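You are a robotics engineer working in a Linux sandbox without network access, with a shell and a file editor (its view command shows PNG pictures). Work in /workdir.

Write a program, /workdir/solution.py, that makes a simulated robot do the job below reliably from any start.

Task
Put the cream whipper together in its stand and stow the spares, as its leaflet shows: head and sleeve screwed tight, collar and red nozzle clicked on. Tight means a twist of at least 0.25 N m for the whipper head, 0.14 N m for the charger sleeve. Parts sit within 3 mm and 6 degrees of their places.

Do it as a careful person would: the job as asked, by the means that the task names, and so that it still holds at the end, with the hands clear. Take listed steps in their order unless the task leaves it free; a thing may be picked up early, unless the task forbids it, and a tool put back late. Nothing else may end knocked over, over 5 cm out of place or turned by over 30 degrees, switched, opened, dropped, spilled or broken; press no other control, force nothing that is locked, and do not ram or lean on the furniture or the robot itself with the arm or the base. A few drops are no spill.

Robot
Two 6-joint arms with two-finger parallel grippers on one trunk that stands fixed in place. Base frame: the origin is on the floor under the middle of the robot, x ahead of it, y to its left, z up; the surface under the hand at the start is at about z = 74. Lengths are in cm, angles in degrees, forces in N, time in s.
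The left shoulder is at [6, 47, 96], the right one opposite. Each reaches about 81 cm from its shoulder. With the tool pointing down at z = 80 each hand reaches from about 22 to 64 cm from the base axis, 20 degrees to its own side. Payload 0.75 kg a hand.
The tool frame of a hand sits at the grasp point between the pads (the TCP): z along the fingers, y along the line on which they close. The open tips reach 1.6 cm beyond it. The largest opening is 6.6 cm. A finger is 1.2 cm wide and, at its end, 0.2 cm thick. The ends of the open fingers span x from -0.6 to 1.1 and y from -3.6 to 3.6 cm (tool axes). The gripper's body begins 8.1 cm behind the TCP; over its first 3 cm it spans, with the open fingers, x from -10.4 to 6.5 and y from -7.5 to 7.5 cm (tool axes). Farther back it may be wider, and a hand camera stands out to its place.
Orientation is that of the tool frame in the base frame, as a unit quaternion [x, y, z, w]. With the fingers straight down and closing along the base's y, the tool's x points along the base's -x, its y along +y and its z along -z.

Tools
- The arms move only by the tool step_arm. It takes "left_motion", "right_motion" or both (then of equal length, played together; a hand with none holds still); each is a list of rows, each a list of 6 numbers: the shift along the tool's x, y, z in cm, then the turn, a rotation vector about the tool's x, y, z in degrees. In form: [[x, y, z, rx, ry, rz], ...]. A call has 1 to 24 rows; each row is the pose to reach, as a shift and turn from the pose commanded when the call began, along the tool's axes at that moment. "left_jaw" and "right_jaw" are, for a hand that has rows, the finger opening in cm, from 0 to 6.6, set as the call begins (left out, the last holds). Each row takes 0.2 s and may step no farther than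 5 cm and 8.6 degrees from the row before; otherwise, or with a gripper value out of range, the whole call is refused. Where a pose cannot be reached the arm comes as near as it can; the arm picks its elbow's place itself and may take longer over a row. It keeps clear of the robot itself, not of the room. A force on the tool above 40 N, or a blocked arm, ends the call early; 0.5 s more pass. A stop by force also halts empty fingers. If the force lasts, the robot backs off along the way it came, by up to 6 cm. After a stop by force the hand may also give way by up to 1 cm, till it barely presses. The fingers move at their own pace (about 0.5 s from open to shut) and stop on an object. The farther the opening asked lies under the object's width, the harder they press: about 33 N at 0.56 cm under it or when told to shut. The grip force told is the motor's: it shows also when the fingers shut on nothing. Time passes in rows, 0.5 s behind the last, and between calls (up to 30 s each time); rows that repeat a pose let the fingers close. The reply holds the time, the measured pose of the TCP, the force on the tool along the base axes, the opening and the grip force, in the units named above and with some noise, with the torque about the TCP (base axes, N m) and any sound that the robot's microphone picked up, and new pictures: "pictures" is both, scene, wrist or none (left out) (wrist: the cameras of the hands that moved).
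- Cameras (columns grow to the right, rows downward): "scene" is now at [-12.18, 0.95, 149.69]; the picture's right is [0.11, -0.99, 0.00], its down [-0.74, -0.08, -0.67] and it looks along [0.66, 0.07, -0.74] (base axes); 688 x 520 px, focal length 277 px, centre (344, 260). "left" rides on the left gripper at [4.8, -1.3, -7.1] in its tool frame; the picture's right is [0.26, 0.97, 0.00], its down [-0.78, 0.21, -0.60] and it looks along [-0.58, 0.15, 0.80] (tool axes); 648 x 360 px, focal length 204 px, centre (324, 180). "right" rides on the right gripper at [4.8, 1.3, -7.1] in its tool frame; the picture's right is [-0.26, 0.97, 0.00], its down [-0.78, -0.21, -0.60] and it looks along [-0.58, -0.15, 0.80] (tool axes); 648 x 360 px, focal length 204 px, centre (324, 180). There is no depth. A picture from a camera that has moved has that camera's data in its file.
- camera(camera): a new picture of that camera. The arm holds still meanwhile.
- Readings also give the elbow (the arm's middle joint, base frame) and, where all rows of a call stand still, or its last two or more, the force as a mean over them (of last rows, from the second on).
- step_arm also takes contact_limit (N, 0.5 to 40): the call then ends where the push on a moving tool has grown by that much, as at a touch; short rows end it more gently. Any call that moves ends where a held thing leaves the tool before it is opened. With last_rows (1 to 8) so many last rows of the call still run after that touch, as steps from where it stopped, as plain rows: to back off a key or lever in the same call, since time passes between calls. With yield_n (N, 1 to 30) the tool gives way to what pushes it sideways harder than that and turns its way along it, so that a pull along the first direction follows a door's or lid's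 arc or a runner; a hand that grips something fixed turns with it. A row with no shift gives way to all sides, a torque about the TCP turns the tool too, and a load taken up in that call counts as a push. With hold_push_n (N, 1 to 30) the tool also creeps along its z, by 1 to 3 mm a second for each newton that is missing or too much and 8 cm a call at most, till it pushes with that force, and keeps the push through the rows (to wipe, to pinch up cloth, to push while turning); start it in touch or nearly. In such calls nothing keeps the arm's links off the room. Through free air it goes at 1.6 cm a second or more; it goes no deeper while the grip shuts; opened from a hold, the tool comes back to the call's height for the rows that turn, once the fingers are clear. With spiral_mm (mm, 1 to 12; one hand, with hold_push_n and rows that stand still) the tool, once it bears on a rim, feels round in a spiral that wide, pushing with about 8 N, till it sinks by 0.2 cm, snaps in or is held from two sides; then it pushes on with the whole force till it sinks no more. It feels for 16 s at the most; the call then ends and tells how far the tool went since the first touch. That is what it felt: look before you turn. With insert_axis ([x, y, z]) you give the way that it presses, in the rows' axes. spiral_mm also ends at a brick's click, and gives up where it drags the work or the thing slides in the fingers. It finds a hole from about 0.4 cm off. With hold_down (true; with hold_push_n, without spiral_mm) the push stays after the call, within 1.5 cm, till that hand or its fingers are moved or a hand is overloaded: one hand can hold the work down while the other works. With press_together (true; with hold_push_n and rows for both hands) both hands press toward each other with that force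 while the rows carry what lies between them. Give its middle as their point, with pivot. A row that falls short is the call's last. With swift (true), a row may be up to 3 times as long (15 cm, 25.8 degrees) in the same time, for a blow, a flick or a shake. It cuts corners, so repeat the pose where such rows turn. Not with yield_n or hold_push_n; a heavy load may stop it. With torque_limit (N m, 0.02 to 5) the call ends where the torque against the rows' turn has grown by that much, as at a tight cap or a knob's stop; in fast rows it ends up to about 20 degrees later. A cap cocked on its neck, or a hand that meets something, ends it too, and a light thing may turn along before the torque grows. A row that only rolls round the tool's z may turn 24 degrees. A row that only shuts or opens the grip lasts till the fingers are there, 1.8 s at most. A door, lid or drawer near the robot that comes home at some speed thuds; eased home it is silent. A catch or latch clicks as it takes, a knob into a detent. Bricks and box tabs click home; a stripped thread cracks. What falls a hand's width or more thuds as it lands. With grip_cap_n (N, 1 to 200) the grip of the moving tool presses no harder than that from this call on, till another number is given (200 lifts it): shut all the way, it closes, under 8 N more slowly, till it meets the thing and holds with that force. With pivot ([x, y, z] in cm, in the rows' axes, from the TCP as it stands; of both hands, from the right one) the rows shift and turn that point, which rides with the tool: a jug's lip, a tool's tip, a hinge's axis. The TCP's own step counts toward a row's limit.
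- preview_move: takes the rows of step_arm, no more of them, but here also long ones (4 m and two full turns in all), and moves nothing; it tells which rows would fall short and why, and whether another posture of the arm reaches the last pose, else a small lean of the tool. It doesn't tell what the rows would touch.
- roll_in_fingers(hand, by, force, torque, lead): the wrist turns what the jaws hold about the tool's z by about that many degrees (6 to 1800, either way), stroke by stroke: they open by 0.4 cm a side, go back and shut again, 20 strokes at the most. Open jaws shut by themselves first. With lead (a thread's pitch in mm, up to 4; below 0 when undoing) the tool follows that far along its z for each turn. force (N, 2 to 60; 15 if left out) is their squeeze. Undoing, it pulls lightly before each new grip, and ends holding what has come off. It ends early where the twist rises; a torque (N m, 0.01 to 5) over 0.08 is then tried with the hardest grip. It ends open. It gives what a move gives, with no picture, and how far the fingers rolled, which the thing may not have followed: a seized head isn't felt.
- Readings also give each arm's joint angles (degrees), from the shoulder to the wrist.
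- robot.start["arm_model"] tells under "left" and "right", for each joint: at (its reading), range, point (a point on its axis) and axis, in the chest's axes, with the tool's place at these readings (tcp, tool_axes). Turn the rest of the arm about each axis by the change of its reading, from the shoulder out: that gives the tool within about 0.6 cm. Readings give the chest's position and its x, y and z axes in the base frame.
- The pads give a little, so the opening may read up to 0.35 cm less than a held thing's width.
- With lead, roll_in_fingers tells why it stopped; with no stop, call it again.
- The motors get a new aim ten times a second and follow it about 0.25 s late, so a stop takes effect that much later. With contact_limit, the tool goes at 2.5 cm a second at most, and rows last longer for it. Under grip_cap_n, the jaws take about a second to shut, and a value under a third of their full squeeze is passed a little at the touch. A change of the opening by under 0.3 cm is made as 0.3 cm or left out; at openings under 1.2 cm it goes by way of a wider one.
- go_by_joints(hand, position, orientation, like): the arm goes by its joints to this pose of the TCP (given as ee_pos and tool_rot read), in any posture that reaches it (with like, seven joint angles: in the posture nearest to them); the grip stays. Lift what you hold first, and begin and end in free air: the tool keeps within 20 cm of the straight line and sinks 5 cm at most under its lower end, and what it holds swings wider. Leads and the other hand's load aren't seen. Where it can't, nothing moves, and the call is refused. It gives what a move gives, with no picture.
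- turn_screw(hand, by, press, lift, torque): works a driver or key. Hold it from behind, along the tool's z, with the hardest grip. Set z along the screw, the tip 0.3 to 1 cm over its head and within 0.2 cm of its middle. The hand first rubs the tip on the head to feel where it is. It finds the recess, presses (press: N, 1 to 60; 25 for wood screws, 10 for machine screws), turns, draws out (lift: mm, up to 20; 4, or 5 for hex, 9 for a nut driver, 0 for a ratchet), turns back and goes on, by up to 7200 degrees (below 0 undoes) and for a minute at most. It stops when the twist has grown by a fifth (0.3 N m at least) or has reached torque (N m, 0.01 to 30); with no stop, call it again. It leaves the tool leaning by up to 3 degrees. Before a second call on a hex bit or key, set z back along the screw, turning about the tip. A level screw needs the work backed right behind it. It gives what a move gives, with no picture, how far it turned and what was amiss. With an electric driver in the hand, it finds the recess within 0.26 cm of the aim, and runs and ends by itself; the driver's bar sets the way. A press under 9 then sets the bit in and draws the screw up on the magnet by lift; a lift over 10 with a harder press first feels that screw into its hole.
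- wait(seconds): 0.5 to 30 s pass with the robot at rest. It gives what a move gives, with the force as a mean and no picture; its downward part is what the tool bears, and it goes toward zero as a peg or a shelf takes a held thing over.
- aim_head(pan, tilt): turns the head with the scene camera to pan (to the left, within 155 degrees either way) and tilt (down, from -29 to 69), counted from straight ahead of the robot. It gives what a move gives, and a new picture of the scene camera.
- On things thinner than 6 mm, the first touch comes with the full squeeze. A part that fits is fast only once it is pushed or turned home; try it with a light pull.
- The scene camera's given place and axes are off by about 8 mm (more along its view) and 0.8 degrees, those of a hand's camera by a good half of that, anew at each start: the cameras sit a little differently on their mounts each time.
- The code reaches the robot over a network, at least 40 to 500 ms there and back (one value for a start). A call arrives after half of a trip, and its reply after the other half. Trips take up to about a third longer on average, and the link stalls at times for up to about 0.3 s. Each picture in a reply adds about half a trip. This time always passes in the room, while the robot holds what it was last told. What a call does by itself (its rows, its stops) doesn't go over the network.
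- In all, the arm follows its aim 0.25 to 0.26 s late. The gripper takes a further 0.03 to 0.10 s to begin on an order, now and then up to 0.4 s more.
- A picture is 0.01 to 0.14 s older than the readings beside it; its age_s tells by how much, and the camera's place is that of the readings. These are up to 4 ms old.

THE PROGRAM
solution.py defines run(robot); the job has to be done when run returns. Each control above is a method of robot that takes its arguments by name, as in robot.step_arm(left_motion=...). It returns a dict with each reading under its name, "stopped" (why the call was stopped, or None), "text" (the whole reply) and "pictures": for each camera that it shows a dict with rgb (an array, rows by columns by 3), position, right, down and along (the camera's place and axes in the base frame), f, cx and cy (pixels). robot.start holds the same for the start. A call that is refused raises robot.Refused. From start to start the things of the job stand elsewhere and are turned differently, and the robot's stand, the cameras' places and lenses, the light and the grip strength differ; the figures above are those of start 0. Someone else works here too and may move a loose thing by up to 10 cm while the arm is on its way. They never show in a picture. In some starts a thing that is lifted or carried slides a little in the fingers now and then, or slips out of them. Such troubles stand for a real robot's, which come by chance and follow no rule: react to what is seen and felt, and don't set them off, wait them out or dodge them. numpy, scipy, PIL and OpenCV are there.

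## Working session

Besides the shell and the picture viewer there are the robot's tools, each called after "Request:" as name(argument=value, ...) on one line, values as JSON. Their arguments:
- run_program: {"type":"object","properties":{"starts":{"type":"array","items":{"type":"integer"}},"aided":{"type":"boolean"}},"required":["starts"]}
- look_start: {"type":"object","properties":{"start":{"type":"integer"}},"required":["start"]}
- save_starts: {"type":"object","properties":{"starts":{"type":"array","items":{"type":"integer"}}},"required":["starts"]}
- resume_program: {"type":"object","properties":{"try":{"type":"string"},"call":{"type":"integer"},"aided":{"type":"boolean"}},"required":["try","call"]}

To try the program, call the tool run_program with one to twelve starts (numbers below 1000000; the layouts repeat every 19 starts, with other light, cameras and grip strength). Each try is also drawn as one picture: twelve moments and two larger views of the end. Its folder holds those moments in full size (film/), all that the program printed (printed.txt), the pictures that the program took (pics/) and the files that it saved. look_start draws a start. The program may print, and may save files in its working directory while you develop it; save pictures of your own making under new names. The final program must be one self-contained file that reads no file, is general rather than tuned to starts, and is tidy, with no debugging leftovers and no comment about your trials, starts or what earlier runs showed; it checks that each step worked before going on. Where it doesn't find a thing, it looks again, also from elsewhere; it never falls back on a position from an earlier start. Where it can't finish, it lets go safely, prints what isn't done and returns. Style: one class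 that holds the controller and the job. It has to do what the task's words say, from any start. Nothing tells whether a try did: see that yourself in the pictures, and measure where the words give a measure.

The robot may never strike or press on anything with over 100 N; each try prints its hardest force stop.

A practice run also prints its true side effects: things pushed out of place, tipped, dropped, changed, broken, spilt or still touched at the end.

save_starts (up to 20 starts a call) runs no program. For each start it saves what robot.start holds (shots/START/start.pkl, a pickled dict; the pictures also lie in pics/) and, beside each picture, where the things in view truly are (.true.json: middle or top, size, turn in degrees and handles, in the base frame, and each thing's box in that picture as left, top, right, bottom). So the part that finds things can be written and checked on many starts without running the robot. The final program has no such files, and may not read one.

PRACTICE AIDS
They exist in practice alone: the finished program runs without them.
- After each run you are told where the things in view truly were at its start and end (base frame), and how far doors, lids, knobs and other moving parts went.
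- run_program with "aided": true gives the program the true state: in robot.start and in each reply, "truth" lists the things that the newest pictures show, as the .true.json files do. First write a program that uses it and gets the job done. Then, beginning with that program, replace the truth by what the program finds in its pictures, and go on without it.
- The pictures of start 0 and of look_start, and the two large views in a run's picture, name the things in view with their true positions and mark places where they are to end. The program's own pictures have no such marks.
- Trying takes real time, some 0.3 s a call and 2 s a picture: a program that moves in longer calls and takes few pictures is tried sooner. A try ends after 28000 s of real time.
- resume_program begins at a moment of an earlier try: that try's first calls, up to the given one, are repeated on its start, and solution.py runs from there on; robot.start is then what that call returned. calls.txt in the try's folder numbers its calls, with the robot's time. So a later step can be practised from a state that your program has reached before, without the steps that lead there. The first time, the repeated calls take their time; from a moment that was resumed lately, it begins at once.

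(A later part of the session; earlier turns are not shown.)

```bash
cd /workdir && cat dev/src/10_arm.py dev/src/20_plan.py
```

```text
class Whipper:
    """The controller of both arms and the job that they do."""

    def __init__(self, robot):
        self.robot = robot
        self.reply = robot.start
        self.arms = []
        for name, side in (("left", -1), ("right", 1)):
            arm = Record(name=name, side=side, shoulder=np.array([6.0, -47.0 * side, 96.0]),
                         offset=np.zeros(6), mount=np.zeros(6), bias=np.zeros(6), lean=np.zeros(6),
                         jaw=WIDE, held=None, grip=None)
            self.read(arm)
            arm.aim = self.forward(arm, arm.q)
            self.arms.append(arm)
        self.head_mount = np.zeros(6)
        self.things = []
        self.sounds = []
        self.chance = np.random.default_rng(0)

    # ------------------------------------------------------------ kinematics
    @staticmethod
    def chain(arm, q):
        """Elbow, wrist, tool position and tool rotation for joint angles (..., 6)."""
        q = np.moveaxis(np.asarray(q, float), -1, 0)
        waist = about(Z, arm.side * q[0])
        elbow = arm.shoulder + waist @ about(Y, q[1]) @ UPPER_ARM
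        forearm = waist @ about(Y, q[1] + q[2])
        wrist = elbow + FOREARM * forearm[..., 2]
        tool = forearm @ about(Z, arm.side * q[3]) @ about(Y, q[4]) @ about(Z, arm.side * q[5])
        return elbow, wrist, wrist + HAND * tool[..., 2], tool

    def forward(self, arm, q):
        return self.chain(arm, q)[2:]

    def tool(self, arm, q=None):
        """Where the tool truly is at these joint readings."""
        return self.forward(arm, (arm.q if q is None else q) + arm.offset)

    @staticmethod
    def joints_for(arm, pose):
        """The joint readings that truly put the tool at a pose, or at many."""
        wrist = pose[0] - HAND * pose[1][..., 2] - arm.shoulder
        upper = norm(UPPER_ARM)
        span = np.clip(norm(wrist), 1.0, upper + FOREARM - 1e-6)
        slope = np.degrees(np.arctan2(norm(wrist[..., :2]), wrist[..., 2]))
        first = slope - np.degrees(np.arccos((upper ** 2 + span ** 2 - FOREARM ** 2) / (2 * upper * span)))
        second = slope + np.degrees(np.arccos((FOREARM ** 2 + span ** 2 - upper ** 2) / (2 * FOREARM * span)))
        first = first - angle_between(UPPER_ARM, Z)
        rest = np.swapaxes(about(Z, heading(wrist)) @ about(Y, second), -1, -2) @ pose[1]
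        return np.stack([arm.side * heading(wrist), first, second - first, arm.side * heading(rest[..., 2]),
                         angle_between(rest[..., 2], Z), arm.side * heading(rest[..., 2, :] * [-1, 1, 1])],
                        -1) - arm.offset

    @staticmethod
    def leeway(q):
        """How far joint angles lie inside the range in which the arm works well."""
        return np.minimum(q - JOINT_LOW, JOINT_HIGH - q).min(-1)

    # ------------------------------------------------------------ moving
    def read(self, arm):
        """Takes the joint angles from the last reply, sharpened by the finer reading of the tool's pose."""
        q = np.delete(np.array(self.reply[arm.name + "_joint angles"], float), 2)
        place, rotation = self.forward(arm, q + np.vstack([np.zeros(6), 0.1 * np.eye(6)]))
        told = Rotation.from_quat(self.reply[arm.name + "_tool_rot"]).as_matrix()
        miss = np.hstack([5 * (place - self.reply[arm.name + "_ee_pos"]), 0.5 * turn_of(rotation @ told.T)])
        slope = (miss[1:] - miss[0]) / 0.1
        arm.q = q - np.linalg.solve(slope @ slope.T + np.eye(6), slope @ miss[0])
        arm.opening = self.reply[arm.name + "_opening"]

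    def call(self, control, **arguments):
        reply = getattr(self.robot, control)(**arguments)
        if "left_ee_pos" in reply:
            self.reply = reply
            for arm in self.arms:
                self.read(arm)
        self.sounds += [line for line in reply["text"].split("\n") if "sound" in line or "heard" in line]
        return reply

    def sag(self, arm, q):
        """What has to be added to joint aims against the arm's own weight."""
        reach = norm((self.forward(arm, q)[0] - arm.shoulder)[..., :2])
        return np.multiply.outer(1.45 - 0.036 * reach, [0, 1, 0.5, 0, 0, 0]) + arm.bias

    def play(self, arm, aims, **options):
        """Sends tool poses as rows.  Tells whether they all ran as asked."""
        for first in range(0, len(aims[0]), 24):
            chunk = aims[0][first:first + 24], aims[1][first:first + 24]
            shift, rotation = compose(inverse(arm.aim), chunk)
            rows = np.hstack([shift, turn_of(rotation)]).tolist()
            reply = self.call("step_arm", **{arm.name + "_motion": rows}, **options)
            arm.aim = chunk[0][-1], chunk[1][-1]
            if reply["stopped"] or "short by" in reply["text"]:
                arm.aim, arm.lean = self.forward(arm, arm.q), np.zeros(6)
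                return False
        return True

    def follow(self, arm, path, free=True, **options):
        """Drives the joint readings along a path, leading each joint by its friction's dead band.

        In free air, what remains of the error tells how the aim has to be trimmed from now on."""
        path = np.atleast_2d(path)
        start = arm.q
        lean = np.clip(np.diff(np.vstack([start, path]), axis=0) / 0.02, -1, 1)
        ran = self.play(arm, self.forward(arm, path + lean * DEAD_BAND + self.sag(arm, path)), **options)
        if ran:
            arm.lean = lean[-1]
        if ran and free:
            arm.bias += 0.5 * np.clip(path[-1] - arm.q, -3, 3)
        return ran

    def pace(self, arm, path, speed):
        """Rows along a dense joint path: gentle at both ends, and no longer than speed (cm a row) between."""
        place, rotation = self.forward(arm, path)
        turned = norm(turn_of(np.swapaxes(rotation[:-1], 1, 2) @ rotation[1:]))
        effort = np.max([norm(np.diff(place, axis=0)) / speed, turned / min(6.8, 4 * speed),
                         np.abs(np.diff(path, axis=0)).max(1) / 10], axis=0)
        clock = np.concatenate([[0], np.cumsum(effort + 1e-9)])
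        count = int(np.ceil(clock[-1] + min(1.5, clock[-1])))
        steps = np.minimum(1, np.minimum(0.6 * np.arange(1, count + 1), 0.3 * np.arange(count, 0, -1) + 0.05))
        ticks = np.cumsum(steps) / steps.sum() * clock[-1]
        return np.stack([np.interp(ticks, clock, angles) for angles in path.T], 1)

    def line(self, arm, start, end, count=12):
        """Joint readings along the straight way between two tool poses."""
        share = np.linspace(0, 1, count)[:, None]
        return self.joints_for(arm, (start[0] + share * (end[0] - start[0]),
                                     turn(share * turn_of(end[1] @ start[1].T)) @ start[1]))

    def slide(self, arm, pose, speed=1.0, free=True, **options):
        """Moves the tool straight to a pose."""
        path = self.line(arm, self.tool(arm), pose)
        if self.leeway(path[1:]).min() < min(-4, self.leeway(path[0])) or np.abs(np.diff(path, axis=0)).max() > 90:
            raise RuntimeError(f"the {arm.name} arm can't make a straight move")
        return self.follow(arm, self.pace(arm, path, speed), free, **options)

    def settle(self, arm, pose, within=0.04, tries=6):
        """Nudges the tool in free air until it rests at a pose."""
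        for _ in range(tries):
            place, rotation = self.tool(arm)
            if norm(place - pose[0]) < within and norm(turn_of(rotation @ pose[1].T)) < 15 * within:
                break
            self.slide(arm, pose)

    def set_jaw(self, arm, opening, force=200, rows=2):
        """Opens or shuts the fingers while the arm holds still."""
        arm.jaw = float(np.clip(opening, 0, WIDE))
        still = np.tile(arm.aim[0], (rows, 1)), np.tile(arm.aim[1], (rows, 1, 1))
        self.play(arm, still, grip_cap_n=force, **{arm.name + "_jaw": arm.jaw})

    # ------------------------------------------------------------ keeping clear
    @staticmethod
    def hand_balls(opening):
        """Balls over the fingers and the gripper's body, in the tool frame."""
        balls = []
        for depth in (0, 0.5, 1.1, 1.8, 2.6, 3.5, 4.5, 5.5, 6.6, 8.0):
            wedge = min(depth, 6.8)
            for out, half in ((0.1 * wedge, 0.5 + 0.36 * wedge), (0.2 + 0.44 * wedge, 0.5 + 0.28 * wedge)):
                across = (-half, 0, half) if depth < 3 else np.linspace(-half, half, 4)
                balls += [(0.33 + x, side * (opening / 2 + out), 1.52 - depth, 0.03 * depth)
                          for x in across for side in (-1, 1)]
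        return np.array(balls + BODY_BALLS)

    def load_balls(self, thing, grip):
        """Balls over a held thing, in the tool frame."""
        shape = thing.shape
        heights = np.linspace(0, shape.height, 2 + int(shape.height / 1.5))
        rim = about(Z, np.arange(0, 360, 45)) @ X * shape.span
        points = (rim[:, None] + np.outer(heights, Z)).reshape(-1, 3)
        return np.column_stack([grip[0] + points @ grip[1].T, np.zeros(len(points))])

    def arm_balls(self, arm, q, on_tool):
        """Centres (postures, balls, 3) and radii of the balls over a whole arm."""
        elbow, wrist, place, rotation = self.chain(arm, np.atleast_2d(q) + arm.offset)
        share = np.linspace(0, 0.88, 7)[:, None]
        centres = np.concatenate([place[:, None] + on_tool[:, :3] @ np.swapaxes(rotation, 1, 2),
                                  elbow[:, None] + share * (wrist - elbow)[:, None]], 1)
        return centres, np.concatenate([on_tool[:, 3], np.full(len(share), 3.8)])

    @staticmethod
    def distance_to(thing, points):
        """How far points lie outside the solids of a thing."""
        local = (points - thing.pose[0]) @ thing.pose[1]
        least = np.full(points.shape[:-1], 99.0)
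        for x, y, low, high, half_x, half_y, radius in thing.shape.solids:
            over_x, over_y = np.abs(local[..., 0] - x) - half_x, np.abs(local[..., 1] - y) - half_y
            aside = (np.hypot(np.maximum(over_x, 0), np.maximum(over_y, 0))
                     + np.minimum(np.maximum(over_x, over_y), 0) - radius)
            above = np.maximum(low - local[..., 2], local[..., 2] - high)
            least = np.minimum(least, np.hypot(np.maximum(aside, 0), np.maximum(above, 0))
                               + np.minimum(np.maximum(aside, above), 0))
        return least

    def clearance(self, arm, q, opening=None, ignore=(), load=None, floor=TABLE, other=None):
        """The least gap (up to 5 cm) between an arm and all else, for each posture.

        load is a held thing with its grip; other is a posture and an opening of the other arm."""
        on_tool = self.hand_balls(arm.opening if opening is None else opening)
        if load:
            on_tool = np.vstack([on_tool, self.load_balls(*load)])
        centres, radii = self.arm_balls(arm, q, on_tool)
        gaps = np.minimum(centres[..., 2] - floor - radii, 5.0)
        for thing in self.things:
            if any(thing is exempt for exempt in (*ignore, *(each.held for each in self.arms))):
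                continue
            near = norm(centres - self.middle(thing)) < thing.shape.bound + radii + 5
            if near.any():
                gaps[near] = np.minimum(gaps[near], self.distance_to(thing, centres[near])
                                        - np.broadcast_to(radii, near.shape)[near])
        partner = self.partner(arm)
        posture, width = other or (partner.q, partner.opening)
        fingers = [(0.3, side * (width / 2 + 0.3 * depth), 1.5 - depth, 0.7 + 0.4 * depth)
                   for side in (-1, 1) for depth in (0.6, 2, 4, 6.5)]
        theirs, their_radii = self.arm_balls(partner, posture, np.array(fingers + BODY_BALLS))
        for centre, radius in zip(theirs[0], their_radii):
            near = norm(centres[:, 0] - centre) < 32
            gaps[near] = np.minimum(gaps[near], norm(centres[near] - centre) - radii - radius - 0.5)
        return gaps.min(1)

    def partner(self, arm):
        return self.arms[arm.side < 0]

    @staticmethod
    def middle(thing):
        return thing.pose[0] + thing.pose[1][:, 2] * thing.shape.height / 2

    def route(self, arm, goal, margin=2.5):
        """A joint path to a posture that keeps a margin, or near its ends at least the room it has there."""
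        load = (arm.held, arm.grip) if arm.held else None
        ends = np.array([arm.q, goal])
        room = self.clearance(arm, ends, load=load) - 0.25

        def leg(a, b):
            path = np.linspace(a, b, 2 + int((np.abs(b - a) / [1.5, 1.5, 2, 4, 4, 8]).max()))
            away = (np.abs(path[:, None] - ends) * [1, 1, 1, 0.3, 0.3, 0.1]).max(2)
            needed = np.minimum(margin, (room + 0.12 * away).min(1))
            for stride in (5, 1):
                if (self.clearance(arm, path[::stride], load=load) < needed[::stride]).any():
                    return None
            return path

        def raised(q, rise, back):
            return np.clip(q + [0, -back, back - rise, 0, rise, 0], JOINT_LOW + 1, JOINT_HIGH - 1)

        detours = [[]] + [[raised(ends.mean(0), rise, rise / 2)] for rise in (8, 16, 26)]
        detours += [[raised(arm.q, rise, back), raised(goal, rise, back)]
                    for rise, back in ((8, 8), (16, 14), (26, 24), (20, 40), (40, 40))]
        detours += [[raised(q, *self.chance.uniform([0, -5], 45)) + self.chance.normal(size=6) * [8, 0, 0, 0, 0, 0]
                     for q in ends] for _ in range(60)]
        for stops in detours:
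            stops, legs = [arm.q, *stops, goal], []
            while len(legs) < len(stops) - 1 and (not legs or legs[-1] is not None):
                legs.append(leg(stops[len(legs)], stops[len(legs) + 1]))
            if legs[-1] is not None:
                return np.vstack(legs)
        raise RuntimeError(f"no free way for the {arm.name} arm")

    def travel(self, arm, goal, **options):
        """Takes an arm through free air to a posture."""
        goal = np.asarray(goal, float)
        for speed in (3.5, 2.0, 1.2):
            if self.follow(arm, self.pace(arm, self.route(arm, goal), speed), **options):
                if np.abs(arm.q - goal).max() < 4:
                    return
        raise RuntimeError(f"the {arm.name} arm is held up on its way")

    def park(self, arm):
        if np.abs(arm.q - PARKED).max() > 5:
            self.travel(arm, PARKED)
```

```bash
cd /workdir && cat dev/src/30_calib.py && cat solution.py && cat dev/dbg.py dev/ed.py dev/build.sh dev/plot.py dev/util.py py
```

```text
    # ------------------------------------------------------------ pictures and calibration
    def camera_pose(self, view, errors=None):
        """Where a picture was truly taken, given the errors of its arm's joints and its camera's mount."""
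        arm = view.arm
        if arm is None:
            errors = self.head_mount if errors is None else errors
            return compose(view.told, (errors[..., :3], turn(errors[..., 3:])))
        errors = np.concatenate([arm.offset, arm.mount]) if errors is None else errors
        return compose(self.forward(arm, view.q + errors[..., :6]), self.mount_pose(arm, errors[..., 6:]))

    @staticmethod
    def mount_pose(arm, errors):
        place, rotation = MOUNTS[arm.name]
        return place + errors[..., :3], turn(errors[..., 3:]) @ turn(rotation)

    def look(self, arm=None):
        """A new picture from a hand's camera, or from the head's."""
        name = arm.name if arm else "scene"
        picture = self.call("camera", camera=name)["pictures"][name]
        axes = Rotation.from_matrix(np.column_stack([picture[key] for key in ("right", "down", "along")]))
        view = Record(arm=arm, rgb=np.ascontiguousarray(picture["rgb"]), f=picture["f"],
                      centre=np.array([picture["cx"], picture["cy"]]) - 0.5,
                      told=(np.array(picture["position"]), axes.as_matrix()), q=arm.q if arm else None,
                      robot=[(each, each.q, each.opening) for each in self.arms])
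        view.pose = self.camera_pose(view)
        return view

    def finger_outline(self, arm, view, mount):
        """Pixels along the open fingers' outline, and the normals toward its bright side."""
        eye = Record(pose=self.mount_pose(arm, mount), f=view.f, centre=view.centre)
        pixels, normals = [], []
        for side, (start, end, bright, count) in product((-1, 1), FINGER_EDGES):
            pixels.append(project(eye, (np.linspace(start, end, count) + Y * WIDE / 2) * [1, side, 1]))
            along = unit(pixels[-1][-1] - pixels[-1][0])
            normals.append(np.tile(side * bright * along[::-1] * [-1, 1], (count, 1)))
        return np.vstack(pixels), np.vstack(normals)

    def calibrate_mount(self, arm, views):
        """Finds how a camera sits on its hand from the outline of the fingers, which all its pictures share."""
        stack = np.sort([view.rgb.max(2) for view in views], axis=0)
        image = cv2.GaussianBlur(stack[len(views) // 3:].mean(0).astype(np.float32), (0, 0), 0.8)
        for reach in (30, 20, 10, 5, 3, 3):
            pixels, normals = self.finger_outline(arm, views[0], arm.mount)
            steps = np.arange(-reach - 1, reach + 1.1, 0.5)
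            values = sample(image, pixels[:, None] + normals[:, None] * steps[:, None])
            rise = values[:, 4:] - values[:, :-4]
            miss = steps[2] + 0.5 * peak(rise, (rise / (values[:, :-4] + (20 if reach > 5 else 1e4))).argmax(1))
            good = (rise.max(1) > 15) & (np.abs(pixels - views[0].centre) < views[0].centre - 3).all(1)
            slope = np.stack([((self.finger_outline(arm, views[0], arm.mount + 0.01 * step)[0] - pixels)
                               * normals).sum(1) / 0.01 for step in np.eye(6)], 1)
            change, prior = np.zeros(6), np.repeat([1.0, 0.5], 3) * reach / 3
            for scale in (1, 0.5, 0.25, 0.15):
                weight = good / (1 + ((miss - slope @ change) / (scale * reach)) ** 2)
                change = np.linalg.solve((slope.T * weight) @ slope + np.diag(prior),
                                         slope.T @ (weight * miss) - prior * arm.mount)
            arm.mount = arm.mount + change
        if np.median(np.abs(miss)) > 0.8:
            raise RuntimeError(f"the {arm.name} camera doesn't show its fingers as expected")

    def open_pixels(self, view):
        """Where in a picture the robot itself doesn't stand in the way."""
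        mask = np.ones(view.rgb.shape[:2], np.uint8)
        for arm, q, opening in view.robot:
            place, rotation = self.tool(arm, q)
            for side, piece in product((-1, 1), FINGER_PIECES):
                corners = [(0.35 + way * half, side * (opening / 2 + out), z)
                           for z, out, half in piece for way in (-1, 1)]
                corners = (place + np.array(corners) @ rotation.T - view.pose[0]) @ view.pose[1]
                if corners[:, 2].max() > 0.5:
                    pixels = corners[:, :2] / np.maximum(corners[:, 2:], 0.2) * view.f + view.centre
                    cv2.fillConvexPoly(mask, cv2.convexHull(np.round(pixels).astype(np.int32)), 0)
            if arm is not view.arm:
                centres, radii = self.arm_balls(arm, q, np.array(BODY_BALLS))
                for centre, radius in zip(centres[0], radii):
                    if (centre - view.pose[0]) @ view.pose[1][:, 2] > radius + 1:
                        rim = about(unit(centre - view.pose[0]), np.arange(0, 360, 30)) @ unit(
                            np.cross(centre - view.pose[0], view.pose[1][:, 1]))
                        cv2.fillConvexPoly(mask, project(view, centre + radius * rim).astype(np.int32), 0)
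        return cv2.erode(mask, np.ones((5, 5), np.uint8))

    def landmarks(self, views):
        """Spots that show in several pictures: their rough places, and rows (view, spot, u, v, size)."""
        finder = cv2.SIFT_create(900, contrastThreshold=0.018, enable_precise_upscale=True)
        spots = []
        for view in views:
            mask = cv2.erode(self.open_pixels(view), np.ones((7, 7), np.uint8))
            keys, looks = finder.detectAndCompute(cv2.cvtColor(view.rgb, cv2.COLOR_RGB2GRAY), mask)
            spots.append(Record(marks=np.array([(*key.pt, key.size) for key in keys]),
                                looks=np.sqrt(looks / looks.sum(1, keepdims=True))) if len(keys) > 12 else None)
        links = []
        for i, j in product(range(len(views)), repeat=2):
            if i <= j or not spots[i] or not spots[j]:
                continue
            unlike = np.sqrt(np.maximum(2 - 2 * spots[i].looks @ spots[j].looks.T, 0))
            best, two = unlike.argmin(1), np.partition(unlike, 1, axis=1)
            kept = np.flatnonzero((two[:, 0] < 0.82 * two[:, 1]) & (unlike.argmin(0)[best] == np.arange(len(best))))
            a, b = spots[i].marks[kept, :2], spots[j].marks[best[kept], :2]
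            plane = unit(np.cross(views[j].pose[0] - views[i].pose[0], rays(views[i], a)))
            near = np.abs((plane * rays(views[j], b)).sum(1)) < 0.2
            if near.sum() < 12:
                continue
            agree = cv2.findEssentialMat((a[near] - views[i].centre) / views[i].f,
                                         (b[near] - views[j].centre) / views[j].f,
                                         np.eye(3), cv2.RANSAC, 0.99, 0.006, 200)[1]
            if agree is not None and agree.sum() >= 11:
                links += [(two[k, 0], (i, k), (j, best[k])) for k in kept[near][agree[:, 0] > 0]]
        track_of = {}
        for _, a, b in sorted(links):
            first, second = track_of.setdefault(a, dict([a])), track_of.setdefault(b, dict([b]))
            if not set(first) & set(second):
                first.update(second)
                track_of.update({member: first for member in second.items()})
        places, rows = [], []
        for track in {id(track): track for track in track_of.values()}.values():
            eyes = np.array([views[i].pose[0] for i in track])
            sights = np.array([rays(views[i], spots[i].marks[k, :2]) for i, k in track.items()])
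            across = np.eye(3) - sights[:, :, None] * sights[:, None]
            if len(track) < 3 or np.linalg.eigvalsh(across.mean(0))[0] < 0.01:
                continue
            place = np.linalg.solve(across.sum(0), np.einsum("nij,nj->i", across, eyes))
            if angle_between(place - eyes, sights).max() < 12:
                rows += [(i, len(places), *spots[i].marks[k]) for i, k in track.items()]
                places.append(place)
        return np.array(places), np.array(rows)

    def calibrate(self, views):
        """Finds the joints' offsets by making all pictures agree on the landmarks.  Returns these."""
        for arm in self.arms:
            self.calibrate_mount(arm, [view for view in views if view.arm is arm])
        for view in views:
            view.pose = self.camera_pose(view)
        places, rows = self.landmarks(views)
        if len(places) < 60:
            raise RuntimeError("too few landmarks to calibrate the arms")
        seen_in, spot = rows[:, 0].astype(int), rows[:, 1].astype(int)
        # Unknowns: joint offsets and mount of each arm, the head's mount, and a little play in each picture.
        expected = np.concatenate([np.r_[np.zeros(6), arm.mount] for arm in self.arms] + [np.zeros(6 + 6 * len(views))])
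        spread = np.concatenate([[1.5, 0.7, 0.7, 4, 4, 4, 0.02, 0.02, 0.02, 0.12, 0.12, 0.12]] * 2
                                + [np.ones(6)] + [np.repeat([0.02, 0.05], 3)] * len(views))
        errors = expected.copy()
        for sweep in range(16):
            miss, by_place = np.zeros((len(rows), 2)), np.zeros((len(rows), 2, 3))
            normal, pull = np.diag(spread ** -2.0), (expected - errors) / spread ** 2
            coupling = np.zeros((len(places), len(errors), 3))
            stray = np.zeros(len(rows))
            for i, view in enumerate(views):
                own = np.arange(24, 30) if view.arm is None else np.arange(12) + 12 * (view.arm.side > 0)
                own, here = np.r_[own, 30 + 6 * i + np.arange(6)], seen_in == i
                trials = errors[own] + np.vstack([np.zeros(len(own)), 1e-3 * np.eye(len(own))])
                eye, axes = compose(self.camera_pose(view, trials[:, :-6]), (trials[:, -6:-3], turn(trials[:, -3:])))
                pixels = project(Record(pose=(eye[:, None], axes), f=view.f, centre=view.centre), places[spot[here]])
                view.pose = eye[0], axes[0]
                blur = 0.25 + 0.04 * rows[here, 4]
                stray[here] = norm(rows[here, 2:4] - pixels[0]) / blur
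                weight = 1 / blur / np.hypot(1, stray[here] / max(1.5, 40 * 0.6 ** sweep))
                miss[here] = (rows[here, 2:4] - pixels[0]) * weight[:, None]
                moved = project(view, places[spot[here]] + 1e-3 * np.eye(3)[:, None])
                by_place[here] = np.moveaxis(moved - pixels[0], 0, 2) * 1e3 * weight[:, None, None]
                by_error = np.moveaxis(pixels[1:] - pixels[0], 0, 2) * 1e3 * weight[:, None, None]
                normal[np.ix_(own, own)] += np.einsum("nki,nkj->ij", by_error, by_error)
                pull[own] += np.einsum("nki,nk->i", by_error, miss[here])
                coupling[np.ix_(spot[here], own)] += np.swapaxes(by_error, 1, 2) @ by_place[here]
            firmness, place_pull = np.tile(1e-3 * np.eye(3), (len(places), 1, 1)), np.zeros_like(places)
            np.add.at(firmness, spot, np.swapaxes(by_place, 1, 2) @ by_place)
            np.add.at(place_pull, spot, np.einsum("nki,nk->ni", by_place, miss))
            give = np.linalg.inv(firmness)
            passed = coupling @ give
            change = np.linalg.solve(normal - np.tensordot(passed, coupling, ([0, 2], [0, 2])),
                                     pull - np.einsum("nij,nj->i", passed, place_pull))
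            places += np.clip(np.einsum("nij,nj->ni", give, place_pull - change @ coupling), -10, 10)
            errors += change
        if np.median(stray) > 2:
            raise RuntimeError("the pictures don't agree on where the arms are")
        for arm, own in zip(self.arms, errors[:24].reshape(2, 12)):
            arm.offset, arm.mount = own[:6], own[6:]
        self.head_mount = errors[24:30]
        return places[(np.bincount(spot, stray < 2.5) >= 3) & (np.trace(give, axis1=1, axis2=2) < 0.2)]

    def survey(self):
        """Pictures of the whole table from both hands and the head."""
        views = []
        for arm in self.arms:
            self.park(self.partner(arm))
            for posture in SURVEY[arm.name]:
                self.travel(arm, posture)
                self.call("wait", seconds=0.5)
                views.append(self.look(arm))
        self.park(arm)
        return views + [self.look()]
import sys;sys.path.insert(0,'/workdir/dev')
from dbg import *
from whip import *
def slab(x0,x1,y0,y1,top):
    return Record(kind='unknown',pose=(np.array([(x0+x1)/2,(y0+y1)/2,TABLE]),np.eye(3)),shape=Record(height=top-TABLE,bound=200,solids=[(0,0,0,top-TABLE,(x1-x0)/2,(y1-y0)/2,0)]))
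def run(robot):
    w=Whipper(Logged(robot));w.things=[slab(20,90,-90,60,90.5),slab(63,90,-90,60,101)]
    w.call('aim_head',pan=5,tilt=52)
    V=w.survey();t=time.process_time();P=w.calibrate(V);say(time.process_time()-t,len(P))
    for a in w.arms: say(a.offset,a.mount,a.bias)
    say(w.head_mount)
    pickle.dump((w.arms,w.head_mount,V,P,robot.start.get('truth')),open('/workdir/dev/cal_%s.pkl'%os.getcwd().split('start')[-1],'wb'))
    if key(robot.start)[:5]=='37.46':
        L,R=w.arms;V=[]
        w.travel(L,w.joints_for(L,(np.array([38,14,100]),about(Z,-90)@about(Y,-70)@DOWN)))
        for yaw in (0,45,90,135,180):
            w.travel(R,w.joints_for(R,(np.array([38,-12,95]),about(Z,yaw)@DOWN)));V.append(w.look(L))
        pickle.dump((w.arms,V),open('/tmp/hand.pkl','wb'))
"""dev helpers: logging robot wrapper"""
import os
os.environ['OMP_NUM_THREADS']='1'
import pickle,time,numpy as np
np.set_printoptions(precision=2,suppress=True,linewidth=200,floatmode='fixed',sign=' ')
class Logged:
    def __init__(s,robot): s._r=robot;s.start=robot.start;s.Refused=robot.Refused;s.f=open('log.pkl','wb');s.n=0;pickle.dump(('start',{},robot.start),s.f)
    def __getattr__(s,name):
        def f(**k):
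            r=getattr(s._r,name)(**k);s.n+=1;pickle.dump((name,k,r),s.f);s.f.flush();return r
        return f
def load(run):
    L=[];f=open(f'/workdir/runs/{run}/log.pkl','rb')
    try:
        while 1: L.append(pickle.load(f))
    except (EOFError,pickle.UnpicklingError): return L
def key(start): return '%.2f_%.2f'%(start['left_ee_pos'][0],start['right_ee_pos'][1])
def say(*a): print(*a,file=open('dbg.txt','a'))
import glob,subprocess
def sub(old,new,count=1):
    hits=[f for f in glob.glob('/workdir/dev/src/*.py') if old in open(f).read()]
    assert len(hits)==1,(len(hits),old)
    s=open(hits[0]).read();assert count==0 or s.count(old)==count,(s.count(old),old)
    open(hits[0],'w').write(s.replace(old,new));subprocess.run('/workdir/dev/build.sh')
def method(name,new):
    import re
    pat=re.compile(r'(    @staticmethod\n)?    def '+name+r'\(.*?(?=\n    (?:def |@|# ---)|\n\ndef |\Z)',re.S)
    hits=[f for f in glob.glob('/workdir/dev/src/*.py') if re.search(r'^    def '+name+r'\(',open(f).read(),re.M)]
    assert len(hits)==1,(hits,name)
    s=open(hits[0]).read();m=[m for m in pat.finditer(s) if s[m.start()-1]=='\n'][0]
    open(hits[0],'w').write(s[:m.start()]+new.strip('\n')+'\n'+s[m.end():] if new else s[:m.start()-1]+s[m.end():]);subprocess.run('/workdir/dev/build.sh')
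#!/bin/sh
cd /workdir/dev; cat src/*.py > whip.py
import numpy as np,cv2
C=[(0,0,220),(0,150,0),(220,0,0),(0,140,220),(200,0,200),(150,150,0),(0,0,0),(120,120,120)]
def panel(series,title='',W=620,H=300,dots=False,eq=False):
    S=[(np.arange(len(s)),np.array(s,float)) if not isinstance(s,tuple) else (np.array(s[0],float),np.array(s[1],float)) for s in series]
    x0,x1=min(np.nanmin(s[0]) for s in S),max(np.nanmax(s[0]) for s in S);y0,y1=min(np.nanmin(s[1]) for s in S),max(np.nanmax(s[1]) for s in S)
    x1+=1e-9;y1+=1e-9
    if eq:
        k=max((x1-x0)/(W-70),(y1-y0)/(H-50));x1=x0+k*(W-70);y1=y0+k*(H-50)
    im=np.full((H,W,3),255,np.uint8)
    f=lambda x,y:(int(55+(x-x0)/(x1-x0)*(W-70)),int(H-25-(y-y0)/(y1-y0)*(H-50)))
    def ticks(a,b):
        st=10**np.floor(np.log10((b-a)/3));st*=1 if (b-a)/st<9 else 2 if (b-a)/st<18 else 5
        return np.arange(np.ceil(a/st),np.floor(b/st)+1)*st
    for t in ticks(x0,x1): cv2.line(im,f(t,y0),f(t,y1),(225,)*3);cv2.putText(im,'%g'%t,(f(t,y0)[0]-10,H-8),0,.4,(0,0,0))
    for t in ticks(y0,y1): cv2.line(im,f(x0,t),f(x1,t),(225,)*3);cv2.putText(im,'%g'%round(t,6),(2,f(x0,t)[1]+4),0,.4,(0,0,0))
    for i,s in enumerate(S):
        P=[f(*p) for p in zip(*s) if np.isfinite(p).all()]
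        if not dots: cv2.polylines(im,[np.array(P)],False,C[i%8],1,cv2.LINE_AA)
        for p in P: cv2.circle(im,p,2 if len(P)<400 else 1,C[i%8],-1)
    cv2.putText(im,title,(60,15),0,.5,(0,0,0));return im
def grid(T,cols,out='/tmp/a.png'):
    H=max(t.shape[0] for t in T);W=max(t.shape[1] for t in T)
    T=[cv2.copyMakeBorder(t,0,H-t.shape[0],0,W-t.shape[1],0) for t in T]
    while len(T)%cols: T.append(T[0]*0)
    cv2.imwrite(out,np.vstack([np.hstack(T[i:i+cols]) for i in range(0,len(T),cols)]))
import numpy as np,cv2,pickle,json
def ray(p,u,v):
    d=np.array(p['along'])+np.array(p['right'])*(u-p['cx'])/p['f']+np.array(p['down'])*(v-p['cy'])/p['f']; return d/np.linalg.norm(d)
def onz(p,u,v,z=74):
    d=ray(p,u,v);o=np.array(p['position']);return o+d*(z-o[2])/d[2]
def proj(p,X):
    X=np.asarray(X,float)-p['position'];z=X@np.array(p['along']);return np.stack([p['cx']+p['f']*(X@np.array(p['right']))/z,p['cy']+p['f']*(X@np.array(p['down']))/z],-1)
def start(s): return pickle.load(open(f'/workdir/shots/{s}/start.pkl','rb'))
#!/bin/sh
OMP_NUM_THREADS=1 OPENBLAS_NUM_THREADS=1 PYTHONPATH=$PYTHONPATH:/workdir/dev exec python3 "$@"
```

View /workdir/start0/pics/000_scene.png

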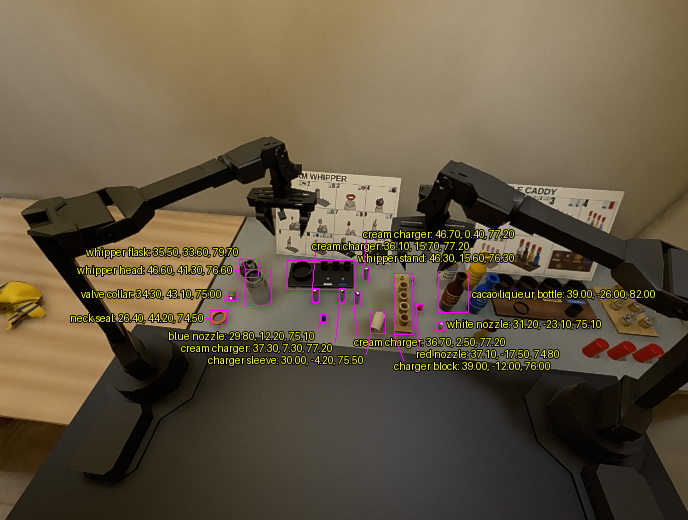

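```bash
cd /workdir && cat /tmp/tab.py; cat shots/1/pics/*scene*.true.json | head -c 3000; echo; ls shots/1/pics; cat dev/mont.py; cat dev/layouts.py; ls runs/009_start1 runs/009_start1/pics | head -70
```

```text
import json,glob
for s in range(19):
    th={}
    for c in ['scene','left','right']:
        for t in json.load(open(f'shots/{s}/pics/000_{c}.true.json'))['things']:
            th[(t['name'],tuple(t['centre']))]=t
    print('--- start',s)
    for k in sorted(th):
        t=th[k]; print('  ',t['name'],t['centre'],t['size'],'yaw',t['yaw'],'tilt',t['tilt'],t['foot_top_z'],{a:b for a,b in t.items() if a not in ('name','centre','size','yaw','tilt','foot_top_z','box')} or '')
{"time_s": 0.0, "things": [{"name": "whipper stand", "centre": [50.0, 1.5, 76.3], "size": [22.4, 10.4, 4.6], "yaw": -88.0, "tilt": 0, "foot_top_z": [74.0, 78.6], "box": [302, 217, 372, 248]}, {"name": "whipper flask", "centre": [36.7, 13.1, 79.7], "size": [6.0, 6.0, 11.5], "yaw": -156.0, "tilt": 0, "foot_top_z": [74.0, 85.5], "box": [284, 239, 308, 277]}, {"name": "neck seal", "centre": [57.1, 32.2, 74.5], "size": [5.0, 5.0, 1.1], "yaw": 169.0, "tilt": 0, "foot_top_z": [74.0, 75.1], "box": [240, 213, 255, 224]}, {"name": "valve pin", "centre": [37.5, -7.9, 74.8], "size": [1.2, 1.2, 1.7], "yaw": -145.0, "tilt": 0, "foot_top_z": [74.0, 75.7]}, {"name": "white nozzle", "centre": [42.1, 23.7, 75.1], "size": [1.7, 1.7, 2.2], "yaw": -76.0, "tilt": 0, "foot_top_z": [74.0, 76.2], "box": [263, 249, 269, 257]}, {"name": "blue nozzle", "centre": [35.0, 3.9, 75.1], "size": [1.7, 1.7, 2.2], "yaw": 137.0, "tilt": 0, "foot_top_z": [74.0, 76.2], "box": [326, 268, 331, 276]}, {"name": "cream charger", "centre": [36.3, -12.8, 77.2], "size": [1.8, 1.8, 6.5], "yaw": -53.0, "tilt": 0, "foot_top_z": [74.0, 80.5],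 "box": [380, 256, 388, 271]}, {"name": "cream charger", "centre": [52.0, -15.6, 77.2], "size": [1.8, 1.8, 6.5], "yaw": 58.0, "tilt": 0, "foot_top_z": [74.0, 80.5], "box": [385, 217, 392, 232]}, {"name": "cream charger", "centre": [41.7, -29.3, 77.2], "size": [1.8, 1.8, 6.5], "yaw": 159.0, "tilt": 0, "foot_top_z": [74.0, 80.5], "box": [432, 242, 441, 257]}, {"name": "cream charger", "centre": [30.3, -9.4, 77.2], "size": [1.8, 1.8, 6.5], "yaw": 18.0, "tilt": 0, "foot_top_z": [74.0, 80.5], "box": [371, 274, 378, 288]}, {"name": "whipper head", "centre": [32.9, 23.5, 76.6], "size": [6.0, 7.8, 5.2], "yaw": 10.0, "tilt": 0, "foot_top_z": [74.0, 79.2], "box": [249, 262, 276, 288]}, {"name": "valve collar", "centre": [41.1, 28.4, 75.0], "size": [2.1, 2.1, 2.8], "yaw": 26.0, "tilt": 90, "foot_top_z": [74.0, 76.1], "box": [247, 251, 254, 261]}, {"name": "red nozzle", "centre": [51.3, 19.8, 74.8], "size": [1.7, 1.7, 2.2], "yaw": 93.0, "tilt": 105, "foot_top_z": [73.7, 75.9], "box": [277, 228, 286, 234]}, {"name": "charger sleeve", "centre": [37.9, -2.3, 75.5], "size": [3.1, 3.1, 6.0], "yaw": 39.0, "tilt": 90, "foot_top_z": [74.0, 77.1], "box": [339, 253, 359, 273]}, {"name": "charger block", "centre": [44.0, -22.0, 76.0], "size": [5.0, 22.0, 4.0], "yaw": -90.0, "tilt": 0, "foot_top_z": [74.0, 78.0], "box": [398, 223, 423, 279]}, {"name": "cacao liqueur bottle", "centre": [44.0, -36.0, 82.0], "size": [4.8, 4.8, 16.0], "yaw": -90.0, "tilt": 0, "foot_top_z": [74.0, 90.0], "box": [445, 211, 476, 255]}]}
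000_left.json
000_left.png
000_left.true.json
000_right.json
000_right.png
000_right.true.json
000_scene.json
000_scene.png
000_scene.true.json
import sys,cv2,numpy as np
# mont.py out cols scale rot files...
out,cols,sc,rot=sys.argv[1],int(sys.argv[2]),float(sys.argv[3]),int(sys.argv[4])
T=[]
for f in sys.argv[5:]:
    crop=None
    if ':' in f: f,c=f.split(':'); crop=list(map(int,c.split(',')))
    im=cv2.imread(f)
    if crop: im=im[crop[1]:crop[3],crop[0]:crop[2]]
    if rot: im=im[::-1,::-1]
    im=cv2.resize(im,None,fx=sc,fy=sc,interpolation=cv2.INTER_CUBIC)
    cv2.putText(im,f.split('/')[-1][:-4],(3,14),0,.5,(0,255,0),1);T.append(im)
H=max(t.shape[0] for t in T);W=max(t.shape[1] for t in T)
T=[cv2.copyMakeBorder(t,0,H-t.shape[0],0,W-t.shape[1],0) for t in T]
while len(T)%cols: T.append(T[0]*0)
cv2.imwrite(out,np.vstack([np.hstack(T[i:i+cols]) for i in range(0,len(T),cols)]))
import json,glob,cv2,numpy as np
tiles=[]
col={'blue nozzle':(255,0,0),'red nozzle':(0,0,255),'white nozzle':(255,255,255),'cream charger':(0,255,0),'neck seal':(0,128,255),'valve pin':(0,255,255),'valve collar':(255,0,255),'charger sleeve':(255,255,0),'whipper head':(60,60,60),'whipper flask':(200,200,200),'whipper stand':(0,0,0),'charger block':(60,130,180)}
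S=5
def px(x,y): return (int((55-y)*S),int((72-x)*S))
for s in range(19):
    th={}
    for c in ['scene','left','right']:
        for t in json.load(open(f'shots/{s}/pics/000_{c}.true.json'))['things']:
            th[(t['name'],tuple(t['centre']))]=t
    im=np.full((52*S,102*S,3),120,np.uint8)
    for t in th.values():
        x,y,z=t['centre'];a=np.radians(t['yaw']);sx,sy,sz=t['size']
        if t['tilt']>45: sx=sz
        if t['name']=='charger block': pass
        R=np.array([[np.cos(a),-np.sin(a)],[np.sin(a),np.cos(a)]])
        P=np.array([[1,1],[1,-1],[-1,-1],[-1,1]])*[sx/2,sy/2]@R.T+[x,y]
        c=col.get(t['name'],(30,60,90))
        if abs(sx-sy)<.1: cv2.circle(im,px(x,y),int(sx/2*S),c,-1)
        else: cv2.fillPoly(im,[np.array([px(*p) for p in P])],c)
        if t['name']=='whipper stand': cv2.circle(im,px(*(R@[-6.5,0]+[x,y])),15,(90,90,90),2); print(s,t['centre'],t['yaw'],len(th),[ (u['name'],u['centre'],u['tilt']) for u in th.values() if u['foot_top_z'][0]>74.2 or ('nozzle' in u['name'] and u['name'][0]!='r' and u['tilt']) or (u['name']=='red nozzle' and u['tilt']!=105) or (u['name'] in('valve collar','charger sleeve') and u['tilt']!=90)])
    cv2.putText(im,str(s),(5,20),0,.7,(0,0,0),2);cv2.line(im,px(20,0),px(72,0),(140,140,140),1)
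    cv2.rectangle(im,(0,0),(102*S-1,52*S-1),(0,0,0),1)
    tiles.append(im)
tiles.append(tiles[0]*0)
cv2.imwrite('/tmp/lay.png',np.vstack([np.hstack(tiles[i:i+4]) for i in range(0,20,4)]))
runs/009_start1:
calls.txt
dbg.txt
film
film.png
log.pkl
pics
printed.txt
solution.py

runs/009_start1/pics:
000_left.json
000_left.png
000_right.json
000_right.png
000_scene.json
000_scene.png
001_scene.json
001_scene.png
006_left.json
006_left.png
010_left.json
010_left.png
014_left.json
014_left.png
018_left.json
018_left.png
023_left.json
023_left.png
028_left.json
028_left.png
033_left.json
033_left.png
039_right.json
039_right.png
043_right.json
043_right.png
048_right.json
048_right.png
052_right.json
052_right.png
056_right.json
056_right.png
060_right.json
060_right.png
064_right.json
064_right.png
067_scene.json
067_scene.png
071_left.json
071_left.png
074_left.json
074_left.png
076_left.json
076_left.png
079_left.json
079_left.png
081_left.json
081_left.png
```

```bash
cd /workdir && ./py dev/mont.py /tmp/a.png 3 1 0 runs/009_start1/pics/0{06,10,14,18,23,28,33}_left.png runs/009_start1/pics/0{39,43,48,52,56,60,64}_right.png runs/009_start1/pics/067_scene.png:20,80,668,440
```

```text
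(no output)
```

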